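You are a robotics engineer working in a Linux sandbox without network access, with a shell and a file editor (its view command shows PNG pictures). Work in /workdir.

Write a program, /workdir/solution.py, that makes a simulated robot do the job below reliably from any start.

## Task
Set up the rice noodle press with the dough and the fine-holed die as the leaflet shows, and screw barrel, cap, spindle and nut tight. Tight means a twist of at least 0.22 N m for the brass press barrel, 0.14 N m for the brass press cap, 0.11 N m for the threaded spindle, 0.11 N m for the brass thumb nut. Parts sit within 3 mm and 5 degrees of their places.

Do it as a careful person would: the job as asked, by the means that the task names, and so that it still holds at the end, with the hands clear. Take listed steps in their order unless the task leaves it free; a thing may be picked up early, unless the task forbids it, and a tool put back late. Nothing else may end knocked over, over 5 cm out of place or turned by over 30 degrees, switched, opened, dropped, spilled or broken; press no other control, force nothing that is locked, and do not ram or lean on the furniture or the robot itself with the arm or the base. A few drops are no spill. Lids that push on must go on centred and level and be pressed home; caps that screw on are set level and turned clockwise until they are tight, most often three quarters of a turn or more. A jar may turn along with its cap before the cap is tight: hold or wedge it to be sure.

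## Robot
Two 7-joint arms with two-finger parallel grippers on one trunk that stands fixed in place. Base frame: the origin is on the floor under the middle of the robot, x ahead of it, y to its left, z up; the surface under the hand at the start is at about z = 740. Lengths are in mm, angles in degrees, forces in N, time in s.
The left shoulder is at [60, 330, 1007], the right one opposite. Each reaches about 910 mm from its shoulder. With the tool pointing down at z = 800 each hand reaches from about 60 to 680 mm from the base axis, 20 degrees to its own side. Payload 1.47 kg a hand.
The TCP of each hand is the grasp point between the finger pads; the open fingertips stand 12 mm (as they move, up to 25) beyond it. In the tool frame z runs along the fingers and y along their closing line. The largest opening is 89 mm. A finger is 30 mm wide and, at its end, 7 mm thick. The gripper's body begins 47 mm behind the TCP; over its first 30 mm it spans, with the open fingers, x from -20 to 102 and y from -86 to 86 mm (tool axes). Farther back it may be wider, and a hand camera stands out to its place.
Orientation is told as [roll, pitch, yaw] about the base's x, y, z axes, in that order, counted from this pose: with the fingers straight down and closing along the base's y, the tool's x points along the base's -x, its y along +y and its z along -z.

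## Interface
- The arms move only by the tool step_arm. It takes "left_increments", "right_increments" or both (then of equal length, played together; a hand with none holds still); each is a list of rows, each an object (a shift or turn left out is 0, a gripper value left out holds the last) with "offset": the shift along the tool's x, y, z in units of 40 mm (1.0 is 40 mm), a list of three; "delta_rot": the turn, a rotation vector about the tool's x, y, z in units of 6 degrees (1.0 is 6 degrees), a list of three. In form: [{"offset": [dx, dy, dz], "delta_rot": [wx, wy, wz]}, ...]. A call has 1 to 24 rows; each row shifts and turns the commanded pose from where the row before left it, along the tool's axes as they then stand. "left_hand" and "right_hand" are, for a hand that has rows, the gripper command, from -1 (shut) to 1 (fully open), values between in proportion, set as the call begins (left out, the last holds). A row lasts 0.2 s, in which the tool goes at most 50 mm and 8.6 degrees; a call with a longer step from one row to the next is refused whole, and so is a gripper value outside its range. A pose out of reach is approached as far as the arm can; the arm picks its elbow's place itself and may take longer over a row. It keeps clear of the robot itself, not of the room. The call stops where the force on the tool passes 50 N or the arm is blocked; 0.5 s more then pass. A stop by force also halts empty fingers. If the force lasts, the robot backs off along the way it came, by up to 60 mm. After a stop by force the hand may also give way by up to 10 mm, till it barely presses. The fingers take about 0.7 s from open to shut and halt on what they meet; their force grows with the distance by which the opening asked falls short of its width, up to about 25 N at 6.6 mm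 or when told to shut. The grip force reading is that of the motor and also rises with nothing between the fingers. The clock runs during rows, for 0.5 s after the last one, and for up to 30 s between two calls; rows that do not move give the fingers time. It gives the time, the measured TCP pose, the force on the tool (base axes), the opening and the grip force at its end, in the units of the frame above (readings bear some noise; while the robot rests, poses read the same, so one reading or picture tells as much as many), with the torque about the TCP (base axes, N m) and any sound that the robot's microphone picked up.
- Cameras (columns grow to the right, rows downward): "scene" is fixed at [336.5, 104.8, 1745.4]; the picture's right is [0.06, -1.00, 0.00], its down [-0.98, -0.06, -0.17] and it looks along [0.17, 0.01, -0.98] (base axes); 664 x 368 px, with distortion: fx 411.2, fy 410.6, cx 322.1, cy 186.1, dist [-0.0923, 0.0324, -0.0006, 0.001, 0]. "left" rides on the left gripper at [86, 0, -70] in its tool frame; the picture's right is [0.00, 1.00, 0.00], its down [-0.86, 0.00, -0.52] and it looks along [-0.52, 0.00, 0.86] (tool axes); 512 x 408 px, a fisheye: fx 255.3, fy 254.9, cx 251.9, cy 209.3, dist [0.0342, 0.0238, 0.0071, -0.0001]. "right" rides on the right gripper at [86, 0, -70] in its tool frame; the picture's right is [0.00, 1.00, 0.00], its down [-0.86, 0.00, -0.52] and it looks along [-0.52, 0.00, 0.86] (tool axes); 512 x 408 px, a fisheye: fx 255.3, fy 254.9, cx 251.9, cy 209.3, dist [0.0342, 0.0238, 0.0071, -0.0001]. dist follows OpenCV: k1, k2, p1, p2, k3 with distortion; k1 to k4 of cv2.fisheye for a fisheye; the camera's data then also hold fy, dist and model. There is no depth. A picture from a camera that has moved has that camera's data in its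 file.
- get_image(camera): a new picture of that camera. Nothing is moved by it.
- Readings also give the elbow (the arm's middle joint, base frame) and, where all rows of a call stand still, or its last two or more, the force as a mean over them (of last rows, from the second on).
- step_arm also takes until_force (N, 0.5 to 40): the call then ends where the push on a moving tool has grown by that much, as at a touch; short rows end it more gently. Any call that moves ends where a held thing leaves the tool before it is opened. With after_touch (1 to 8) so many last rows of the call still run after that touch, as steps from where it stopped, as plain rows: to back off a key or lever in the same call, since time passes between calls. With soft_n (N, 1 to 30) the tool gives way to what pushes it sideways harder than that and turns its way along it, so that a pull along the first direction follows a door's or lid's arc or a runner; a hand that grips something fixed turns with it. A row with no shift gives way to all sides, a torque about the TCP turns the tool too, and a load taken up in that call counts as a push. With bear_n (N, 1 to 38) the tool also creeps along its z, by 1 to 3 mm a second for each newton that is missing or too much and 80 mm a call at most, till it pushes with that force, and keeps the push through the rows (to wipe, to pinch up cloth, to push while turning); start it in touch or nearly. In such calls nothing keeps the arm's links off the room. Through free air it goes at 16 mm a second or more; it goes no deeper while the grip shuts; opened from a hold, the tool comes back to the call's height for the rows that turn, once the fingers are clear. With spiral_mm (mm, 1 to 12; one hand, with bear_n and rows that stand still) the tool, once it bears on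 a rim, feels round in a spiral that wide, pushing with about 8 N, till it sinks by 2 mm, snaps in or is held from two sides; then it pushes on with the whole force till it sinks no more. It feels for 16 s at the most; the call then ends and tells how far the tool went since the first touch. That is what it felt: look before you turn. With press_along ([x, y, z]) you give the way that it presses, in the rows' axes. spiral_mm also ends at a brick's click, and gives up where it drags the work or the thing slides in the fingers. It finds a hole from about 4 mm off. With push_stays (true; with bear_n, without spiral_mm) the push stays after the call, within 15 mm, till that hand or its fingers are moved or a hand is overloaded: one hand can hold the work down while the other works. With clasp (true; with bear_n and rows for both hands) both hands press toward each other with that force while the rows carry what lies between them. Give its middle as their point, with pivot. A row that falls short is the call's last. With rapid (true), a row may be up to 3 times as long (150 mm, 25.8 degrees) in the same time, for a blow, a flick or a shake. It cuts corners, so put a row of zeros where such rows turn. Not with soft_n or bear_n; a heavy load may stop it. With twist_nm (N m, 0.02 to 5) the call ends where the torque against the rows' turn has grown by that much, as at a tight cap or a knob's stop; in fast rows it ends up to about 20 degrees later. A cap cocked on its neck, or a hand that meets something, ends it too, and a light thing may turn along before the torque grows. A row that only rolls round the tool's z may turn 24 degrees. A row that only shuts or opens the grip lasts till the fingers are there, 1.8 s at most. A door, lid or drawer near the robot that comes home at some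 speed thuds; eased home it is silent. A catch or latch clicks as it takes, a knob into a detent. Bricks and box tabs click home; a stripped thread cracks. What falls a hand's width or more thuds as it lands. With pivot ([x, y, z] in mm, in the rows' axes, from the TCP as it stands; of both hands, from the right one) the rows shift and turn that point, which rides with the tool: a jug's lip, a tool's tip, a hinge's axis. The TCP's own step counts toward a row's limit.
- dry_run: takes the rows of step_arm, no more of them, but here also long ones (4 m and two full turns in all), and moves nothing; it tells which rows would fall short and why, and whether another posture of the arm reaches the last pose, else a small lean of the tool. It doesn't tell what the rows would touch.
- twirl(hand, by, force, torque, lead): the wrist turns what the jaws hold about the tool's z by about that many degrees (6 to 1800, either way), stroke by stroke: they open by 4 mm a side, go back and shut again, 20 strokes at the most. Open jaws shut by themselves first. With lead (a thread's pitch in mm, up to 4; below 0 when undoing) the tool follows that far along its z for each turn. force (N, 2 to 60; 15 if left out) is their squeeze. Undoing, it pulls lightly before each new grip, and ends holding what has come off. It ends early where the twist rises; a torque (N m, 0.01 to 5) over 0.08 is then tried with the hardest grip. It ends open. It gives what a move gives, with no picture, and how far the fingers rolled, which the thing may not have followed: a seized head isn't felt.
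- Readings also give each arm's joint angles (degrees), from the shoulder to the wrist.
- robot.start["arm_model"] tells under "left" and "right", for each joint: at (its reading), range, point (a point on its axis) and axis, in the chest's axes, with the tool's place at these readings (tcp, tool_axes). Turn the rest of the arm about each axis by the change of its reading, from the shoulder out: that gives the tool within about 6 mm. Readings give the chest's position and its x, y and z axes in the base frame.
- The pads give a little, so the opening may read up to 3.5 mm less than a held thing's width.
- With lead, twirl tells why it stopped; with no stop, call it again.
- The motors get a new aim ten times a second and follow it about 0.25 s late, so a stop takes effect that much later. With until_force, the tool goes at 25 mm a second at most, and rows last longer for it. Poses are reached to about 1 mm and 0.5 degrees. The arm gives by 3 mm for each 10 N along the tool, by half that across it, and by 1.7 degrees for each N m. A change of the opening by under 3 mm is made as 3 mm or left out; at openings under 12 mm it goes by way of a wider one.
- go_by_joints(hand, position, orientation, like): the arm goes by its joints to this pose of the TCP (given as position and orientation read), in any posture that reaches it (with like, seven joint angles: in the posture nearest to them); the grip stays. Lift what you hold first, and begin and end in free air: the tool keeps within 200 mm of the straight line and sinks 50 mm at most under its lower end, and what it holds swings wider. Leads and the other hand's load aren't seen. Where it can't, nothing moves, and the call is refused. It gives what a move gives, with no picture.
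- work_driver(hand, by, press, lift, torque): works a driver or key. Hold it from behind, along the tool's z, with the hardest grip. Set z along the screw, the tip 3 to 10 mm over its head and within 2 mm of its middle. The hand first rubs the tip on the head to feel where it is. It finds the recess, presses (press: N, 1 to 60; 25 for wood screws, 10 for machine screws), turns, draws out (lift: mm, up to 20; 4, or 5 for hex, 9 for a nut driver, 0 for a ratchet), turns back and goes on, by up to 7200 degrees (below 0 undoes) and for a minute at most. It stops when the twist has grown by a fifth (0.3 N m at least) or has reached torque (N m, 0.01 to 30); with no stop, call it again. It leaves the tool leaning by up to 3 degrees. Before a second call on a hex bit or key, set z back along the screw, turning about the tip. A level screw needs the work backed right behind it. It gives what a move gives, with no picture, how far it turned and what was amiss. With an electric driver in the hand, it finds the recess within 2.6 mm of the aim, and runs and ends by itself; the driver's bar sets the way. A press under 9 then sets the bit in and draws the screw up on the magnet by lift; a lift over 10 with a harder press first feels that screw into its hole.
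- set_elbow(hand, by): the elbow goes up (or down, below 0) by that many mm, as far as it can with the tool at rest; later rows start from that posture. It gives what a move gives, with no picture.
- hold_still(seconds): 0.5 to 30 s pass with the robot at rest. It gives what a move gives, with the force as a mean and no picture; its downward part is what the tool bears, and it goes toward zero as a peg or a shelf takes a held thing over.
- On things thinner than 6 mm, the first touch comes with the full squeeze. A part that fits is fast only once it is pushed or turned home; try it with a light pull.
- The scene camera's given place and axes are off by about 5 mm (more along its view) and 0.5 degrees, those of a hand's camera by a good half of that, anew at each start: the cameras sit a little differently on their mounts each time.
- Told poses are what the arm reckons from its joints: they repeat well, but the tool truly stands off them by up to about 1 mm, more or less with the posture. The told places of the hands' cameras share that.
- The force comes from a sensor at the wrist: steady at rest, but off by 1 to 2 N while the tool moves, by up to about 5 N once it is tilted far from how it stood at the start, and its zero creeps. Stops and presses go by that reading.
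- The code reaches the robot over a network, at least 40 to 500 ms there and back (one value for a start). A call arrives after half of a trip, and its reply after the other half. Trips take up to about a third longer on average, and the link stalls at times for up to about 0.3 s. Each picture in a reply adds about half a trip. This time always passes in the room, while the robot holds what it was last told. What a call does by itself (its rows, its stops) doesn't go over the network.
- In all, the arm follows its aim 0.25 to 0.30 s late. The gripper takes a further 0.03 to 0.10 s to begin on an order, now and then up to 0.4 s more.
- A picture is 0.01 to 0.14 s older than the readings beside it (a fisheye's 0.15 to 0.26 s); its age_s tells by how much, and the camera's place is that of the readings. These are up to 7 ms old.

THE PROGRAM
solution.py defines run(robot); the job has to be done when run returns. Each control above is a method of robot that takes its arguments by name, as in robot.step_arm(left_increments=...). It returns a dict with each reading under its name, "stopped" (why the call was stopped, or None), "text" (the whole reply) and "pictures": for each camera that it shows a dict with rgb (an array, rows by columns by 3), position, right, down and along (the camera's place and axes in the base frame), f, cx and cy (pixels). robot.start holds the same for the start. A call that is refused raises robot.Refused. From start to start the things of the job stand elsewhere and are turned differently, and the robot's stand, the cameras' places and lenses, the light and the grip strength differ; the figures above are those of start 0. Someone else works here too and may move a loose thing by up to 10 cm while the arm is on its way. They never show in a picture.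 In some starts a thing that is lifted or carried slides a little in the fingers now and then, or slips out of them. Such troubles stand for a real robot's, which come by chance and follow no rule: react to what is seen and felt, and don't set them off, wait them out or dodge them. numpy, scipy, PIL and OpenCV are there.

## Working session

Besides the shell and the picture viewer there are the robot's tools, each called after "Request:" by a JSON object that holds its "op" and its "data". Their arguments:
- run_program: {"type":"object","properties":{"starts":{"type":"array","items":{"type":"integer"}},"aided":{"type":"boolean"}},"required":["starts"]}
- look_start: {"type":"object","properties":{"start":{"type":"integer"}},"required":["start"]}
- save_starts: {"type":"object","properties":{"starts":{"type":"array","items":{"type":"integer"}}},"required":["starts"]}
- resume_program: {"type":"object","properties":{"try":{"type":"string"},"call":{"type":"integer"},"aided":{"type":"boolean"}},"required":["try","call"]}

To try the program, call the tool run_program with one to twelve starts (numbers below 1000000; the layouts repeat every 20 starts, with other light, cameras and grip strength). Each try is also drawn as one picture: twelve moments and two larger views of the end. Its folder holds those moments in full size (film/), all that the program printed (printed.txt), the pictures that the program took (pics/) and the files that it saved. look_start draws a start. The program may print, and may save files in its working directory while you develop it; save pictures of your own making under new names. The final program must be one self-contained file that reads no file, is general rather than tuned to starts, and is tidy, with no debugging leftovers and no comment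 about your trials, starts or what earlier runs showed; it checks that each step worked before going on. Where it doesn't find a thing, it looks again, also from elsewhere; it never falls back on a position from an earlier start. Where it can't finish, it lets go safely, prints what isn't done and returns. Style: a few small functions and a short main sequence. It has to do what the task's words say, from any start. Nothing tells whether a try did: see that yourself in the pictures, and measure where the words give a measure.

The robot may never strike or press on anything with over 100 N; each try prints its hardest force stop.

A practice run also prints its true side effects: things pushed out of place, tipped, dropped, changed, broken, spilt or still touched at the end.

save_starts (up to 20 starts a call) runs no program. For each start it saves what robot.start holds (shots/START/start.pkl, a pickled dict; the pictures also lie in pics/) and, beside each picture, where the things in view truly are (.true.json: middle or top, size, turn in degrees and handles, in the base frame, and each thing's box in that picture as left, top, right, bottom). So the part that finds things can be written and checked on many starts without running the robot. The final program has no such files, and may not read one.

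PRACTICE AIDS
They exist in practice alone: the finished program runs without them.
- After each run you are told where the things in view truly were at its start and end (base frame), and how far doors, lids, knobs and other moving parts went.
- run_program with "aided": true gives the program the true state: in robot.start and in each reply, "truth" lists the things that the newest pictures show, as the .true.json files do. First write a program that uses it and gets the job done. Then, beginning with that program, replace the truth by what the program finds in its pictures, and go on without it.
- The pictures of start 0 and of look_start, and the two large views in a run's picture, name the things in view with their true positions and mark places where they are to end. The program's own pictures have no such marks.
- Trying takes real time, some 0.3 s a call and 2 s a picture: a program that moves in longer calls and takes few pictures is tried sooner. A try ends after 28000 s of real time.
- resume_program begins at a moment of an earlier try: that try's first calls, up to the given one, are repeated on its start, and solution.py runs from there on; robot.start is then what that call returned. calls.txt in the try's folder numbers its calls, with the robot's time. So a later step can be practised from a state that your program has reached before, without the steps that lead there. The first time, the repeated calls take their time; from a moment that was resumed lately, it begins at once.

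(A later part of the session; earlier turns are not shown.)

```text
truly, at the end (base frame, mm): three-legged press stand middle [545.0, -81.0, 787.0], turned -85.0 degrees; press crank middle [538.0, -45.0, 1007.0], turned 93.0 degrees; brass press barrel middle [540.0, -81.0, 868.0], turned 45.0 degrees; brass press cap middle [540.0, -81.0, 918.0], turned 143.0 degrees; threaded spindle middle [540.0, -81.0, 957.0], turned 94.0 degrees; brass thumb nut middle [540.0, -81.0, 1005.0], turned 131.0 degrees; folded blue t-shirt middle [389.0, -487.0, 771.0], turned -89.0 degrees; leaflet middle [773.0, -9.0, 873.0], turned -89.0 degrees; folded blue t-shirt middle [399.0, -483.0, 750.0], turned -91.0 degrees; wide-holed die middle [335.0, -62.0, 763.0], turned 93.0 degrees; small steel saucer middle [434.0, 83.0, 745.0], turned 97.0 degrees; wooden die board middle [332.0, -16.0, 758.0], turned -87.0 degrees; star die middle [326.0, 102.0, 763.0], turned 93.0 degrees; tiffin spoon middle [342.0, 218.0, 811.0], turned -90.0 degrees; tiffin carrier lid middle [524.0, 210.0, 754.0], turned 90.0 degrees; blue t-shirt middle [634.0, -458.0, 768.0], its own corners (two of the hem, then the upper outer ends) [[571.0, -440.0, 742.0], [600.0, -527.0, 742.0], [630.0, -554.0, 741.0], [590.0, -376.0, 741.0]], the middle of its top edge [734.0, -479.0, 742.0], 20% lying open
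2   0.72] tilt 0 [409.0, -60.0, 1037.0] [1011.0, 1062.0] w 24.1 gf 25.5 t 374.5
above crank rel [-33.92   0.55   1.62] tilt 0 [539.0, -48.0, 1037.0] [1012.0, 1063.0] w 24.1 gf 25.8 t 379.4
crank down t 390.5 right [540.6, -81.3, 1010.5] [0.1, 0.0, 92.1] F [-0.1, -0.1, 0.0] T [-0.04, -0.01, -0.03] w 24.1 gf 25.7 j7 116.2 stop stopped in row 10 (right hand): the force on the tool changed by as mu 
set crank rel [-34.34   0.34   1.5 ] tilt 0 [539.0, -47.0, 1009.0] [984.0, 1035.0] w 24.1 gf 25.7 t 390.5
   TRUE press crank [539.0, -43.0, 1004.0] yaw 92.0 tilt 12 [970.0, 1039.0]
   TRUE threaded spindle [540.0, -81.0, 957.0] yaw 92.0 tilt 0 [908.0, 1005.0]
gripped nut rel [ 0.79  0.16 19.7 ] tilt 1 [626.0, 180.0, 748.0] [740.0, 755.0] w 24.9 gf 26.5 t 412.5
lifted nut rel [ 0.97  0.27 20.6 ] tilt 1 [625.0, 181.0, 1054.0] [1047.0, 1062.0] w 24.9 gf 26.0 t 416.1
above nut rel [ 1.09  0.45 20.1 ] tilt 1 [540.0, -80.0, 1020.0] [1012.0, 1028.0] w 24.9 gf 25.7 t 424.4
set nut rel [ 0.95  0.16 20.  ] tilt 0 [540.0, -81.0, 1008.0] [1001.0, 1016.0] w 24.9 gf 26.2 t 434.5
touch nut t 434.5 left [540.1, -82.0, 1028.0] [0.1, 0.1, -73.0] F [0.2, 0.2, 0.2] T [-0.09, 0.04, 0.01] w 24.9 gf 26.2 j7 147.2 stop stopped in row 5 (left hand): the force on the tool changed by as much 
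stroke 297 t 438.5 left [540.9, -81.0, 1027.3] [-0.2, -0.2, -10.1] F [0.4, -0.5, 3.0] T [0.0, 0.08, 0.02] w 24.9 gf 26.2 j7 -137.7 stop None 
stroke 584 t 448.6 left [540.4, -81.3, 1025.6] [0.0, -0.4, -9.7] F [2.5, 1.8, 3.8] T [0.0, 0.03, 0.02] w 24.4 gf 26.2 j7 -138.0 stop None 
stroke 872 t 460.6 left [541.1, -81.4, 1024.5] [0.0, -0.2, -8.9] F [2.8, 1.8, 3.2] T [-0.02, -0.06, 0.02] w 24.9 gf 26.0 j7 -137.8 stop None 
stroke 1020 t 471.0 left [539.8, -80.7, 1023.7] [-0.1, 0.1, 130.9] F [-1.2, 2.6, 3.7] T [-0.05, 0.06, 0.03] w 24.9 gf 25.7 j7 -4.4 stop None 
  tighten nut 1176 [0.02, 0.03, 0.01, 0.02, 0.02, 0.01, 0.02, 0.02, 0.02, 0.03, 0.02, 0.02, 0.01]
 t 484.4 left [540.8, -81.6, 1023.0] [-0.1, -0.5, -25.0] F [1.2, 1.6, 8.3] T [0.03, -0.01, 0.01] w 24.9 gf 25.7 j7 -153.3 stop None 
  tighten nut 1368 [0.02, 0.02, 0.02, 0.02, 0.02, -0.01, 0.03, 0.03, 0.03, 0.02, 0.03, 0.03, 0.03, 0.03, 0.12, 0.14, 0.17, 0.2]
 t 514.0 left [540.5, -80.7, 1020.5] [-0.1, 0.3, 87.0] F [-0.7, 3.2, 7.3] T [0.08, -0.01, 0.2] w 24.1 gf 25.7 j7 -46.7 stop None 
   TRUE three-legged press stand [545.0, -81.0, 787.0] yaw -85.0 tilt 0 [740.0, 834.0]
   TRUE brass thumb nut [540.0, -81.0, 1005.0] yaw 131.0 tilt 0 [997.0, 1012.0]

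start 15: the program ran to its end; ended at 519 s after 385 calls; force stops 0; side effects: none; picture: runs/011_start15/film.png
truly, at the start (base frame, mm): three-legged press stand middle [606.0, -24.0, 787.0], turned -86.0 degrees; fine-holed die middle [381.0, -21.0, 763.0], turned 84.0 degrees; rice dough roll middle [492.0, 138.0, 771.0], turned 87.0 degrees; steel piston middle [686.0, -177.0, 755.0], turned 58.0 degrees; press crank middle [469.0, -128.0, 765.0], turned -104.0 degrees; brass press barrel middle [614.0, 151.0, 785.0], turned 101.0 degrees; brass press cap middle [561.0, -165.0, 757.0], turned 73.0 degrees; threaded spindle middle [365.0, -181.0, 796.0], turned 84.0 degrees; brass thumb nut middle [681.0, 124.0, 747.0], turned 40.0 degrees; tiffin spoon middle [392.0, 268.0, 811.0], turned -90.0 degrees; tiffin fork middle [456.0, 268.0, 811.0], turned -90.0 degrees; wide-holed die middle [373.0, -103.0, 763.0], turned 84.0 degrees; star die middle [389.0, 60.0, 763.0], turned 84.0 degrees; wooden die board middle [377.0, -57.0, 758.0], turned -96.0 degrees; wooden cutlery block middle [424.0, 270.0, 758.0], turned -90.0 degrees; small steel saucer middle [492.0, 138.0, 745.0], turned 87.0 degrees
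truly, at the end (base frame, mm): three-legged press stand middle [606.0, -24.0, 787.0], turned -86.0 degrees; press crank middle [588.0, -58.0, 1007.0], turned -113.0 degrees; brass press barrel middle [602.0, -25.0, 868.0], turned 117.0 degrees; brass press cap middle [602.0, -25.0, 918.0], turned -26.0 degrees; threaded spindle middle [602.0, -25.0, 957.0], turned -22.0 degrees; brass thumb nut middle [602.0, -25.0, 1005.0], turned -41.0 degrees; folded blue t-shirt middle [439.0, -437.0, 771.0], turned -89.0 degrees; folded blue t-shirt middle [449.0, -432.0, 750.0], turned -91.0 degrees; leaflet middle [842.0, 2.0, 873.0], turned -87.0 degrees; star die middle [389.0, 60.0, 763.0], turned 84.0 degrees; small steel saucer middle [492.0, 138.0, 745.0], turned 87.0 degrees; wide-holed die middle [372.0, -103.0, 763.0], turned 84.0 degrees; wooden die board middle [377.0, -57.0, 758.0], turned -96.0 degrees; tiffin fork middle [456.0, 268.0, 811.0], turned -90.0 degrees; tiffin spoon middle [392.0, 268.0, 811.0], turned -90.0 degrees; tiffin carrier lid middle [574.0, 260.0, 754.0], turned 90.0 degrees
81.1
crank down t 387.6 right [601.9, -24.4, 1010.8] [0.0, 0.2, -116.2] F [0.5, 0.1, 0.5] T [0.01, 0.06, 0.0] w 24.0 gf 27.7 j7 -9.8 stop stopped in row 10 (right hand): the force on the tool changed by as mu 
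set crank rel [-34.04   0.14   0.68] tilt 0 [587.0, -55.0, 1010.0] [984.0, 1035.0] w 24.0 gf 27.7 t 387.6
   TRUE press crank [585.0, -59.0, 1005.0] yaw -116.0 tilt 12 [970.0, 1039.0]
   TRUE threaded spindle [602.0, -25.0, 957.0] yaw -26.0 tilt 0 [908.0, 1005.0]
   !! ['right hand out of reach, approached as far as the arm can: row 1 (row 1: joint 1 at its end (1 is at the shoulder); short by 17.0 mm and 0.0 degrees)']
gripped nut rel [-0.57  0.02 19.8 ] tilt 0 [680.0, 124.0, 748.0] [740.0, 755.0] w 24.8 gf 28.2 t 410.5
lifted nut rel [-0.21  0.45 20.9 ] tilt 0 [657.0, 132.0, 1055.0] [1048.0, 1063.0] w 24.8 gf 27.7 t 414.1
above nut rel [ 0.08 -0.44 20.  ] tilt 1 [602.0, -24.0, 1020.0] [1012.0, 1027.0] w 24.8 gf 27.8 t 422.3
set nut rel [-0.28 -0.02 20.7 ] tilt 0 [602.0, -25.0, 1008.0] [1001.0, 1016.0] w 24.8 gf 28.0 t 432.4
touch nut t 432.4 left [601.8, -24.8, 1028.7] [0.1, 0.0, -48.9] F [0.2, -0.6, -0.3] T [-0.01, 0.04, -0.02] w 24.8 gf 28.0 j7 146.9 stop stopped in row 6 (left hand): the force on the tool changed by as much 
stroke 297 t 436.6 left [601.5, -24.6, 1027.8] [-0.2, -0.3, 14.0] F [2.9, -1.9, 2.9] T [-0.06, -0.07, -0.03] w 24.4 gf 27.9 j7 -143.9 stop None 
stroke 589 t 448.9 left [602.2, -24.6, 1027.2] [-0.1, -0.2, 16.2] F [3.1, 0.8, 4.2] T [0.02, -0.01, 0.01] w 24.4 gf 28.4 j7 -144.7 stop None 
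stroke 883 t 460.4 left [601.7, -24.9, 1025.3] [-0.1, 0.0, 17.5] F [-0.1, 0.2, 3.9] T [0.1, 0.04, 0.01] w 24.8 gf 28.1 j7 -145.2 stop None 
stroke 1020 t 470.8 left [601.3, -24.7, 1024.7] [0.1, -0.2, 175.5] F [-2.8, 1.8, 3.8] T [0.0, 0.01, 0.02] w 24.8 gf 28.0 j7 9.1 stop None 
  tighten nut 1188 [0.02, 0.01, 0.02, 0.03, 0.02, 0.02, 0.01, 0.01, 0.01, 0.02, 0.02, 0.02, 0.01, 0.01]
 t 484.8 left [602.7, -24.9, 1023.1] [-0.2, -0.3, 7.7] F [-1.2, 2.0, 8.7] T [-0.03, -0.01, 0.01] w 24.8 gf 27.7 j7 -155.8 stop None 
  tighten nut 1440 [0.02, 0.0, 0.0, 0.02, 0.01, 0.0, 0.01, 0.03, 0.04, 0.04, 0.03, 0.02, 0.02, 0.02, 0.01, 0.02, 0.03, 0.03, 0.02, 0.04, 0.13]
 t 513.9 left [603.2, -22.2, 1021.3] [-0.3, -0.3, 62.3] F [0.3, 3.6, 6.5] T [0.01, 0.15, 0.13] w 24.0 gf 27.6 j7 -103.1 stop None 
   TRUE three-legged press stand [606.0, -24.0, 787.0] yaw -86.0 tilt 0 [740.0, 834.0]
   TRUE brass thumb nut [602.0, -25.0, 1005.0] yaw -41.0 tilt 0 [997.0, 1012.0]

start 17: the program crashed; ended at 267 s after 164 calls; force stops 0; side effects: none; picture: runs/011_start17/film.png
truly, at the start (base frame, mm): three-legged press stand middle [602.0, -8.0, 787.0], turned 5.0 degrees; fine-holed die middle [369.0, 77.0, 763.0], turned 87.0 degrees; rice dough roll middle [476.0, 143.0, 771.0], turned 87.0 degrees; steel piston middle [456.0, -63.0, 755.0], turned -75.0 degrees; press crank middle [523.0, -155.0, 765.0], turned -148.0 degrees; brass press barrel middle [622.0, 143.0, 785.0], turned -36.0 degrees; brass press cap middle [680.0, -163.0, 757.0], turned -19.0 degrees; threaded spindle middle [362.0, -84.0, 796.0], turned 87.0 degrees; brass thumb nut middle [379.0, 224.0, 747.0], turned -85.0 degrees; tiffin spoon middle [392.0, 318.0, 811.0], turned -90.0 degrees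; tiffin fork middle [456.0, 318.0, 811.0], turned -90.0 degrees; star die middle [373.0, 159.0, 763.0], turned 87.0 degrees; wooden cutlery block middle [424.0, 320.0, 758.0], turned -90.0 degrees; small steel saucer middle [476.0, 143.0, 745.0], turned 87.0 degrees; tiffin carrier lid middle [574.0, 310.0, 754.0], turned 90.0 degrees; wooden die board middle [368.0, 41.0, 758.0], turned -93.0 degrees
truly, at the end (base frame, mm): three-legged press stand middle [608.0, -6.0, 787.0], turned 10.0 degrees; steel piston middle [609.0, -10.0, 893.0], turned -70.0 degrees; press crank middle [523.0, -155.0, 765.0], turned -148.0 degrees; brass press barrel middle [609.0, -10.0, 868.0], turned -15.0 degrees; brass press cap middle [679.0, -165.0, 757.0], turned -23.0 degrees; threaded spindle middle [362.0, -84.0, 796.0], turned 87.0 degrees; brass thumb nut middle [379.0, 224.0, 747.0], turned -85.0 degrees; tiffin spoon middle [392.0, 318.0, 811.0], turned -90.0 degrees; small steel saucer middle [476.0, 143.0, 745.0], turned 87.0 degrees; leaflet middle [838.0, 107.0, 873.0], turned -87.0 degrees; tiffin fork middle [456.0, 318.0, 811.0], turned -90.0 degrees; wide-holed die middle [365.0, -5.0, 763.0], turned 87.0 degrees; wooden die board middle [368.0, 41.0, 758.0], turned -93.0 degrees; wooden cutlery block middle [424.0, 320.0, 758.0], turned -90.0 degrees; teal cup lid middle [399.0, 422.0, 746.0], turned 90.0 degrees; star die middle [373.0, 159.0, 763.0], turned 87.0 degrees
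0.0, 0.03, 0.04, 0.08, 0.25, 0.19, 0.47]
 t 154.5 left [602.0, -12.3, 893.3] [0.0, -0.3, 42.5] F [-3.7, 2.5, 6.9] T [0.02, 0.07, 0.47] w 51.1 gf 26.0 j7 -90.9 stop None 
   TRUE three-legged press stand [602.0, -8.0, 787.0] yaw 5.0 tilt 0 [740.0, 834.0]
   TRUE brass press barrel [603.0, -12.0, 868.0] yaw -20.0 tilt 0 [823.0, 913.0]
   TRUE brass press barrel [603.0, -12.0, 868.0] yaw -20.0 tilt 0 [823.0, 913.0]
gripped dough rel [-0.53  0.12 36.2 ] tilt 0 [476.0, 143.0, 771.0] [744.0, 799.0] w 36.0 gf 3.1 t 175.8
lifted dough rel [-0.62  0.09 35.3 ] tilt 1 [477.0, 142.0, 955.0] [927.0, 982.0] w 36.0 gf 2.6 t 179.7
above dough rel [-1.38  0.58 36.2 ] tilt 0 [603.0, -13.0, 954.0] [927.0, 982.0] w 36.0 gf 2.4 t 185.2
 t 198.5 left [602.3, -10.7, 939.5] [0.2, 0.4, -82.1] F [-0.1, 0.4, -1.1] T [-0.06, 0.0, 0.0] w 36.0 gf 2.1 j7 130.0 stop None 
   TRUE rice dough roll [603.0, -11.0, 850.0] yaw 62.0 tilt 0 [823.0, 878.0]
gripped piston rel [-0.41  0.14 27.3 ] tilt 0 [456.0, -63.0, 755.0] [740.0, 770.0] w 19.6 gf 28.2 t 215.2
lifted piston rel [-0.57  0.12 27.7 ] tilt 0 [456.0, -64.0, 938.0] [923.0, 953.0] w 19.6 gf 27.5 t 219.1
above piston rel [-0.97 -0.73 27.4 ] tilt 0 [604.0, -12.0, 937.0] [922.0, 953.0] w 19.6 gf 28.1 t 222.9
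 t 228.8 left [602.2, -12.5, 938.3] [-0.1, 0.2, 31.4] F [0.1, 0.3, -1.6] T [-0.05, 0.02, 0.0] w 19.6 gf 28.1 j7 -103.7 stop None 
   TRUE steel piston [603.0, -12.0, 893.0] yaw -67.0 tilt 0 [878.0, 908.0]
gripped cap rel [ 0.02 -0.27  6.1 ] tilt 0 [680.0, -163.0, 757.0] [740.0, 774.0] w 59.6 gf 28.3 t 254.1
lifted cap rel [ 1.06  0.88 54.9 ] tilt 0 [679.0, -165.0, 757.0] [740.0, 774.0] w 0.0 gf 22.2 t 257.5
above cap rel [ -75.67 -152.4   193.13] tilt 0 [679.0, -165.0, 757.0] [740.0, 774.0] w 0.0 gf 22.3 t 265.5
Traceback (most recent call last):
  File "solution.py", line 117, in run
    try: job(b,D)
         ~~~^^^^^
  File "solution.py", line 202, in job
    h=fetch('cap',60,743,950); bring(h,'cap',950,940,150); down(b,h,15,3,3); screw2(h,60,3,.14,'cap'); after(h,975,'cap')
                               ~~~~~^^^^^^^^^^^^^^^^^^^^^
  File "solution.py", line 171, in bring
    if np.linalg.norm(e)>60: raise RuntimeError('dropped '+k)
                             ^^^^^^^^^^^^^^^^^^^^^^^^^^^^^^^^
RuntimeError: dropped cap
```

```bash
cd /workdir && ls -la . dev tmp runs && cat dev/lib0.py
```

```text
.:
total 44
drwxr-xr-x  8 agent agent  4096 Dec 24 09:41 .
drwxr-xr-x 22 root  root   4096 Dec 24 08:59 ..
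drwxr-xr-x  2 agent agent  4096 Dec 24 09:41 dev
drwxr-xr-x  2 agent agent  4096 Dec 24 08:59 pics
drwxr-xr-x 24 agent agent  4096 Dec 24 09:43 runs
drwxr-xr-x 22 agent agent  4096 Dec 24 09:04 shots
-rw-r--r--  1 agent agent 11489 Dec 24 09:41 solution.py
drwxr-xr-x  3 agent agent  4096 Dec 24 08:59 start0
drwxr-xr-x  2 agent agent  4096 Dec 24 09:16 tmp

dev:
total 36
drwxr-xr-x 2 agent agent  4096 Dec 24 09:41 .
drwxr-xr-x 8 agent agent  4096 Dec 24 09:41 ..
-rw-r--r-- 1 agent agent 11489 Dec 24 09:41 aided1.py
-rw-r--r-- 1 agent agent  1512 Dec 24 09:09 cam.py
-rw-r--r-- 1 agent agent  5209 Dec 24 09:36 lib0.py
-rw-r--r-- 1 agent agent   917 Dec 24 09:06 mont.py

runs:
total 96
drwxr-xr-x 24 agent agent 4096 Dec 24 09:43 .
drwxr-xr-x  8 agent agent 4096 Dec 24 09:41 ..
drwxr-xr-x  4 agent agent 4096 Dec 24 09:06 002_start0
drwxr-xr-x  4 agent agent 4096 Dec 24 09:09 003_start0
drwxr-xr-x  4 agent agent 4096 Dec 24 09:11 004_start0
drwxr-xr-x  4 agent agent 4096 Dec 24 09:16 005_start0
drwxr-xr-x  4 agent agent 4096 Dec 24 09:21 006_start0
drwxr-xr-x  4 agent agent 4096 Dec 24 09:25 007_start0
drwxr-xr-x  4 agent agent 4096 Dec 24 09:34 008_start0
drwxr-xr-x  4 agent agent 4096 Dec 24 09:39 009_start1
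drwxr-xr-x  4 agent agent 4096 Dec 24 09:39 009_start10
drwxr-xr-x  4 agent agent 4096 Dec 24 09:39 009_start18
drwxr-xr-x  4 agent agent 4096 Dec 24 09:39 009_start5
drwxr-xr-x  3 agent agent 4096 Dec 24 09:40 010_start10
drwxr-xr-x  4 agent agent 4096 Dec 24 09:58 011_start1
drwxr-xr-x  4 agent agent 4096 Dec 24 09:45 011_start12
drwxr-xr-x  4 agent agent 4096 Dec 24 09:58 011_start13
drwxr-xr-x  4 agent agent 4096 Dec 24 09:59 011_start15
drwxr-xr-x  4 agent agent 4096 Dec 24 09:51 011_start17
drwxr-xr-x  4 agent agent 4096 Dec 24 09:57 011_start2
drwxr-xr-x  4 agent agent 4096 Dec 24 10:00 011_start3
drwxr-xr-x  4 agent agent 4096 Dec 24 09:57 011_start5
drwxr-xr-x  4 agent agent 4096 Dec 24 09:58 011_start7
drwxr-xr-x  4 agent agent 4096 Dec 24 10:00 011_start8

tmp:
total 13592
drwxr-xr-x 2 agent agent    4096 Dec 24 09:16 .
drwxr-xr-x 8 agent agent    4096 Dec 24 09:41 ..
-rw-r--r-- 1 agent agent 3563037 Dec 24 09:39 a.png
-rw-r--r-- 1 agent agent 2905964 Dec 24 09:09 b.png
-rw-r--r-- 1 agent agent    2135 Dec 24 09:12 ba.py
-rw-r--r-- 1 agent agent    1846 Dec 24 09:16 ba2.py
-rw-r--r-- 1 agent agent     761 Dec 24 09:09 m.py
-rw-r--r-- 1 agent agent 2213618 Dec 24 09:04 m0.png
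-rw-r--r-- 1 agent agent 2230643 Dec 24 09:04 m12.png
-rw-r--r-- 1 agent agent  745760 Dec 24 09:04 m18.png
-rw-r--r-- 1 agent agent 2224895 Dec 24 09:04 m6.png
import numpy as np, cv2, pickle, json
from scipy.spatial.transform import Rotation as Rot
DOWN = np.diag([-1.0, 1.0, -1.0])
def pose_R(rpy):
    return Rot.from_euler('xyz', rpy, degrees=True).as_matrix() @ DOWN
class Bot:
    def __init__(s, robot):
        s.r = robot; s.last = robot.start; s.truth={}; s.upd(robot.start); s.n=0
    def upd(s, rep):
        if 'left_position' in rep: s.last = rep
        t = rep.get('truth')
        if t:
            if isinstance(t, dict): t = t.get('things', t)
            for x in t: s.truth[x['name']] = x
        return rep
    def pos(s, h): return np.array(s.last[h+'_position'], float)
    def R(s, h): return pose_R(s.last[h+'_orientation'])
    def rows(s, h, p, R, mm=45., deg=8., n=None):
        p0, R0 = s.pos(h), s.R(h)
        p = p0 if p is None else np.array(p, float)
        R = R0 if R is None else R
        w = Rot.from_matrix(R0.T @ R).as_rotvec()
        n = n or max(1, int(np.ceil(max(np.linalg.norm(p-p0)/mm, np.degrees(np.linalg.norm(w))/deg))))
        out = []
        for i in range(n):
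            Ri = R0 @ Rot.from_rotvec(w*i/n).as_matrix()
            out.append({'offset': (Ri.T @ (p-p0)/n/40).tolist(), 'delta_rot': (np.degrees(w)/n/6).tolist()})
        return out
    def step(s, h, rows, grip=None, **kw):
        kw[h+'_increments'] = rows
        if grip is not None: kw[h+'_hand'] = float(np.clip(grip/89*2-1, -1, 1))
        return s.upd(s.r.step_arm(**kw))
    def move(s, h, p=None, rpy=None, grip=None, mm=45., deg=8., **kw):
        R = None if rpy is None else (pose_R(rpy) if np.ndim(rpy)==1 else rpy)
        rows = s.rows(h, p, R, mm, deg)
        for i in range(0, len(rows), 24):
            rep = s.step(h, rows[i:i+24], grip, **kw)
            if rep['stopped']: break
        return rep
    def grip(s, h, w, n=1):
        return s.step(h, [{}]*n, w)
    def show(s, h, tag=''):
        l = s.last
        print(tag, 't', l['time'], h, l[h+'_position'], l[h+'_orientation'], 'F', l[h+'_contact_force'], 'T', l[h+'_ft_torque'], 'w', l[h+'_grip_width'], 'gf', l[h+'_gripper_force'], 'j7', l[h+'_joint angles'][6], 'stop', str(l['stopped'])[:70], l.get('sound',''))
    def pic(s, cam):
        rep = s.upd(s.r.get_image(camera=cam))
        return rep['pictures'][cam]
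    def tr(s, *names):
        for n,t in s.truth.items():
            if any(k in n for k in names): print('   TRUE', n, t['centre'], 'yaw', t['yaw'], 'tilt', t['tilt'], t['foot_top_z'])
    def T(s, key):
        return [t for n,t in s.truth.items() if key in n][0]
CAM = np.array([86., 0, -70])
def cam_pose(target, dist, elev, yaw=0):
    """TCP pose so that the hand camera looks at target from dist, looking down by elev degrees."""
    R = pose_R([0, -(58.7-elev), yaw])
    along = R @ np.array([-0.52, 0, 0.854])
    c = np.array(target, float) - dist*along
    return c - R @ CAM, R
np.set_printoptions(precision=2,suppress=True)
def tip(w): return 12+np.sqrt(55**2-(w/2-8.98)**2)-42.04
def fine(b,h,p,rpy,tol=.4,n=6):
    p=np.array(p,float); R=pose_R(rpy)
    b.move(h,p,R)
    for i in range(n):
        e=p-b.pos(h); w=Rot.from_matrix(b.R(h).T@R).as_rotvec()
        if np.hypot(*e[:2])<tol and abs(e[2])<.7: break
        b.step(h,[{'offset':(b.R(h).T@e*.7/40).tolist(),'delta_rot':(np.degrees(w)*.5/6).tolist()},{}])
def snap(b,h):
    b.step(h,[{}]); return b.pic(h)
def ring(b):
    t=b.T('stand'); a=np.radians(t['yaw']+90)
    return np.array(t['centre'][:2])-4.5*np.array([np.cos(a),np.sin(a)])
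def down(b,h,d,f=3,mm=2):
    return b.move(h,b.pos(h)-[0,0,d],None,mm=mm,until_force=f)
def tail(rep):
    print('    >>',[l for l in rep['text'].split('\n') if not l.startswith(('left_','right_','chest','time'))])
def j7(b,h): return b.last[h+'_joint angles'][6]
def yaw(b,h): return b.last[h+'_orientation'][2]
def roll(b,h,deg,per=24,lead=0,grip=None,**kw):
    n=int(np.ceil(abs(deg)/per)); rows=[{'delta_rot':[0,0,deg/n/6],'offset':[0,0,lead*deg/n/360/40]}]*n
    for i in range(0,n,24):
        rep=b.step(h,rows[i:i+24],grip,**kw)
        if rep['stopped']: break
    return rep
def screw(b,h,w,pitch,tq,name,maxs=6):
    tot=0
    for k in range(maxs):
        a=j7(b,h)
        rep=roll(b,h,a+160,24 if k else 15,bear_n=4,twist_nm=tq*.7); tot+=a-j7(b,h); b.show(h,f'stroke {tot:.0f}')
        if rep['stopped']:
            for i in range(6):
                b.step(h,[{}]*2); b.show(h,'still')
                if b.last[h+'_ft_torque'][2]>1.4*tq: break
                roll(b,h,3)
            else: 
                b.grip(h,w+8); roll(b,h,j7(b,h)-160); b.grip(h,0); continue
            b.grip(h,w+8); snap(b,h); b.tr(name,'stand'); return
        b.grip(h,w+8); b.pic(h); b.tr(name,'stand'); roll(b,h,j7(b,h)-160); b.grip(h,0); b.show(h,'regrip')
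SH={'left':np.array([60,330,1007.]),'right':np.array([60,-330,1007.])}
def stretch(h,p,R=DOWN):
    z=R[:,2]; d=np.array(p,float)-246.6*z-SH[h]; a=d@z
    return np.hypot(a,np.linalg.norm(d-a*z)-76.3)
def both(b,pl,pr):
    n=max(len(b.rows('left',pl,DOWN)),len(b.rows('right',pr,DOWN)))
    b.upd(b.r.step_arm(left_increments=b.rows('left',pl,DOWN,n=n)+[{}]*2,right_increments=b.rows('right',pr,DOWN,n=n)+[{}]*2))
PARK={'left':[330,380,1080],'right':[330,-380,1080]}
```

```bash
cd /workdir && diff dev/lib0.py dev/aided1.py | grep '^>' | sed 's/^> //' ; cat dev/cam.py; cat dev/mont.py
```

```text
SG={'left':1,'right':-1}
def run(robot):
    b = Bot(robot); D=[]
    old=b.upd
    def upd(rep):
        x=[l for l in rep['text'].split('\n') if not l.startswith(('left_','right_','chest','time','left joints','right joints','taken','stopped in row'))]
        if x: print('   !!',x)
        return old(rep)
    b.upd=upd
    try: job(b,D)
    finally: pickle.dump(D,open('data.pkl','wb'))
def job(b,D):
    def shot(tag,h):
        p=b.pic(h); D.append(dict(tag=tag,hand=h,pic=p,tcp=b.pos(h),R=b.R(h),w=b.last[h+'_grip_width'],truth=dict(b.truth)))
    u=lambda h: SG[h]*j7(b,h)
    az=lambda h,p: np.degrees(np.arctan2(p[1]-SH[h][1],p[0]-60))
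    def go(h,p,uu=None,turn=0,grip=None,still=0):
        p=np.array(p,float); p0=b.pos(h); R0=b.R(h)
        if uu is not None: turn=uu-u(h)+az(h,p)-az(h,p0)
        if abs(turn)>30: roll(b,h,-turn,grip=grip); turn=0
        rows=b.rows(h,p,pose_R([0,0,yaw(b,h)+turn]))+[{}]*still
        b.step(h,rows,grip)
    def hand(p,z):
        c=np.r_[ring(b),z]
        return min(SG,key=lambda h:max(stretch(h,p),stretch(h,c))-(15 if h==cur[0] else 0))
    cur=[None]
    def use(h):
        if cur[0]!=h:
            o='left' if h=='right' else 'right'
            go(o,PARK[o],-SG[o]*100); cur[0]=h
    def rel(h,k,tag):
        t=b.T(k); print(tag,k,'rel',b.R(h).T@(np.array(t['centre'])-b.pos(h)),'tilt',t['tilt'],t['centre'],t['foot_top_z'],'w',b.last[h+'_grip_width'],'gf',b.last[h+'_gripper_force'],'t',b.last['time'])
    def pull(h,p):
        p=np.array(p,float)
        while stretch(h,p)>638: p[:2]+=(SH[h]-p)[:2]*.005
        return p
    def fetch(k,w,ztip,zc,xy=None,yw=None,cmd=0):
        b.pic('scene'); t=b.T(k); p=np.r_[t['centre'][:2],ztip+tip(w)]
        h=hand(p,zc); use(h); c=np.r_[ring(b),0]
        away=np.degrees(np.arctan2(*(c-p)[1::-1]))
        if k=='crank': away=t['yaw']
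        u1=u(h)+away-yaw(b,h)-az(h,p)+az(h,b.pos(h)); u1=(u1+180)%360-180
        if k=='crank' and abs(u1)>150: u1-=180*np.sign(u1)
        u1=np.clip(u1,-150,150)
        go(h,pull(h,[p[0],p[1],max(b.pos(h)[2],890)]),u1,grip=89 if k=='spindle' else None)
        go(h,[p[0],p[1],t['foot_top_z'][1]+50],grip=w+22,still=2); shot('hover '+k,h); t=b.T(k); p[:2]=t['centre'][:2]
        y=yaw(b,h)
        if k=='crank':
            a=np.radians(t['yaw']); p[:2]-=34*np.array([np.cos(a),np.sin(a)]); y+=(t['yaw']-y+90)%180-90
        if np.hypot(*(p-b.pos(h))[:2])>5: go(h,[p[0],p[1],b.pos(h)[2]],turn=y-yaw(b,h))
        fine(b,h,p,[0,0,y],.6,2); b.grip(h,cmd); shot('gripped '+k,h); rel(h,k,'gripped')
        go(h,b.pos(h)+[0,0,40]); go(h,pull(h,[p[0],p[1],zc]),still=1); shot('lifted '+k,h); rel(h,k,'lifted')
        return h
    def bring(h,k,zc,z,uu=None,y=None):
        c=np.r_[ring(b),0]
        go(h,c+[0,0,zc],np.clip(u(h),-130,130)); 
        if uu: go(h,c+[0,0,zc],uu)
        if y is not None: go(h,c+[0,0,zc],turn=(y-yaw(b,h)+45)%90-45)
        y=yaw(b,h) if y is None else yaw(b,h)+(y-yaw(b,h)+45)%90-45
        b.step(h,[{}]); shot('above '+k,h); rel(h,k,'above'); c=np.r_[ring(b),0]
        t=b.T(k); e=np.array(t['centre'])-b.pos(h)
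        if k=='crank': a=np.radians(t['yaw']); e[:2]-=34*np.array([np.cos(a),np.sin(a)])
        ex=b.R(h)[:,0]@e
        if np.linalg.norm(e)>60: raise RuntimeError('dropped '+k)
        if abs(ex)>1.2: c=c-ex*b.R(h)[:,0]
        fine(b,h,c+[0,0,z],[0,0,y])
    def screw2(h,w,lead,tq,k):
        p0=b.pos(h); tot=0; b.show(h,'touch '+k)
        for i in range(7):
            a=min(u(h)+150,1020-tot); stop=False
            if a>10: roll(b,h,a,24,bear_n=4); tot+=a; b.show(h,f'stroke {tot:.0f}')
            if tot>1005:
                seq=[]
                while u(h)>-150:
                    a=12 if not seq or seq[-1]<.5*tq else 4
                    b.step(h,[{'delta_rot':[0,0,a/6]}],bear_n=8); tot+=a; seq.append(b.last[h+'_ft_torque'][2])
                    if seq[-1]>=1.6*tq or len(seq)>20: stop=True; break
                print('  tighten',k,round(tot),seq); b.show(h)
            b.grip(h,w+8)
            if stop: break
            roll(b,h,u(h)-150); fine(b,h,p0-[0,0,lead*tot/360],[0,0,yaw(b,h)],.5,1); b.grip(h,0)
        b.grip(h,89 if k!='nut' else 40); shot('done '+k,h); b.tr(k,'stand')
    both(b,[430,170,1000],[430,-150,1000]); shot('survey','left'); shot('survey','right')
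    both(b,[600,170,980],[600,-170,980]); shot('survey','left'); shot('survey','right')
    c=np.r_[ring(b),0]
    h='left' if c[1]>0 else 'right'; use(h)
    for z,uu in ((930,-120),(860,-120),(860,0),(860,120),(930,120),(930,0)):
        go(h,np.r_[ring(b),z],uu*SG[h],still=2); shot('cal',h)
    def after(h,z,k):
        b.grip(h,89); go(h,np.r_[ring(b),z],still=2); shot('after '+k,h); b.tr(k)
    h=fetch('fine',51,761,885); bring(h,'fine',885,862); down(b,h,8,2,2); b.grip(h,58); after(h,875,'fine')
    h=fetch('barrel',52,790,930); bring(h,'barrel',930,909,150); down(b,h,15,4,3); screw2(h,52,2,.22,'barrel'); after(h,950,'barrel')
    h=fetch('dough',41,783,990,cmd=35); bring(h,'dough',990,981); down(b,h,981-915-tip(36),2,5); b.show(h); b.grip(h,46); after(h,960,'dough')
    h=fetch('piston',20,757,965); bring(h,'piston',965,958); down(b,h,958-939,2,3); b.show(h); b.grip(h,26); after(h,950,'piston')
    h=fetch('cap',60,743,950); bring(h,'cap',950,940,150); down(b,h,15,3,3); screw2(h,60,3,.14,'cap'); after(h,975,'cap')
    h=fetch('spindle',24,802,1025); bring(h,'spindle',1025,1017,150); down(b,h,20,3,3); screw2(h,24,6,.11,'spindle')
    for uu in (-120,0,120): go(h,np.r_[ring(b),1005],uu,still=2); shot('square',h)
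    after(h,1035,'spindle'); y=b.T('spindle')['yaw']
    h=fetch('crank',25,741,1038); bring(h,'crank',1038,1034,y=y); down(b,h,35,3,3); b.show(h,'crank down')
    shot('set crank',h); rel(h,'crank','set')
    if b.T('crank')['foot_top_z'][0]>986:
        b.step(h,[{}]*3,bear_n=5,spiral_mm=2); b.show(h,'spiral')
    b.grip(h,40); shot('done crank',h); b.tr('crank','spindle'); go(h,np.r_[ring(b),1038],still=2); shot('after crank',h)
    go(h,pull(h,np.r_[ring(b),1070]))
    h=fetch('nut',25,743,1075); go(h,pull(h,np.r_[ring(b),1075]),np.clip(u(h),-130,130)); bring(h,'nut',1040,1036,150); down(b,h,20,3,2)
    shot('set nut',h); rel(h,'nut','set'); screw2(h,25,1.5,.11,'nut')
    go(h,pull(h,np.r_[ring(b),1080]),still=2); shot('end',h)
import numpy as np, cv2, json
def load(path):
    d=json.load(open(path.replace('.png','.json')))
    d={k:(np.array(v,float) if isinstance(v,list) else v) for k,v in d.items()}
    d['rgb']=cv2.imread(path)[:,:,::-1].copy(); return d
def axes(p):
    M=np.array([p['right'],p['down'],p['along']]); U,_,V=np.linalg.svd(M); return U@V
def project(p,X):
    X=np.asarray(X,float); q=(X-p['position'])@axes(p).T
    k=p['dist']
    if p['model']=='fisheye':
        r=np.hypot(q[...,0],q[...,1]); th=np.arctan2(r,q[...,2]); t2=th*th
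        s=th*(1+t2*(k[0]+t2*(k[1]+t2*(k[2]+t2*k[3]))))/np.maximum(r,1e-9)
        x,y=q[...,0]*s,q[...,1]*s
    else:
        a,b=q[...,0]/q[...,2],q[...,1]/q[...,2]; r2=a*a+b*b; s=1+r2*(k[0]+r2*(k[1]+r2*k[4]))
        x=a*s+2*k[2]*a*b+k[3]*(r2+2*a*a); y=b*s+k[2]*(r2+2*b*b)+2*k[3]*a*b
    return np.stack([x*p['f']+p['cx'],y*p['fy']+p['cy']],-1)
def plane(p,c,half,res,ex=(0,-1,0),ey=(-1,0,0)):
    u=np.arange(-half,half+1e-6,res); U,V=np.meshgrid(u,u)
    X=np.array(c,float)+U[...,None]*np.array(ex,float)+V[...,None]*np.array(ey,float)
    m=project(p,X).astype(np.float32)
    return cv2.remap(p['rgb'],m[...,0],m[...,1],cv2.INTER_CUBIC)
def grid(im,half,res,step=5):
    im=im.copy(); ov=im.copy()
    for v in np.arange(-half,half+1,step):
        i=int(round((v+half)/res)); col=(0,255,255) if v==0 else (0,255,0) if v%10==0 else (0,120,0)
        cv2.line(ov,(i,0),(i,im.shape[0]),col,1); cv2.line(ov,(0,i),(im.shape[1],i),col,1)
    return cv2.addWeighted(im,.7,ov,.3,0)
import cv2,sys,glob,numpy as np
def mont(files,out,cols=3,sc=1.0,rot=True,crop=None):
    ims=[]
    for f in files:
        im=cv2.imread(f)
        if crop: im=im[crop[1]:crop[3],crop[0]:crop[2]]
        if rot and 'scene' not in f: im=cv2.rotate(im,cv2.ROTATE_180)
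        im=cv2.resize(im,None,fx=sc,fy=sc,interpolation=cv2.INTER_CUBIC)
        cv2.putText(im,f.split('/')[-1][:-4],(3,14),0,0.5,(0,255,255),1)
        ims.append(im)
    H=max(i.shape[0] for i in ims);W=max(i.shape[1] for i in ims)
    ims=[cv2.copyMakeBorder(i,0,H-i.shape[0],0,W-i.shape[1],0) for i in ims]
    while len(ims)%cols: ims.append(ims[0]*0)
    cv2.imwrite(out,np.vstack([np.hstack(ims[j:j+cols]) for j in range(0,len(ims),cols)]))
if __name__=='__main__':
    crop=None
    a=sys.argv[1:]
    if a[0].startswith('crop='): crop=list(map(int,a[0][5:].split(','))); a=a[1:]
    mont(a[2:],'tmp/a.png',int(a[0]),float(a[1]),crop=crop)
```

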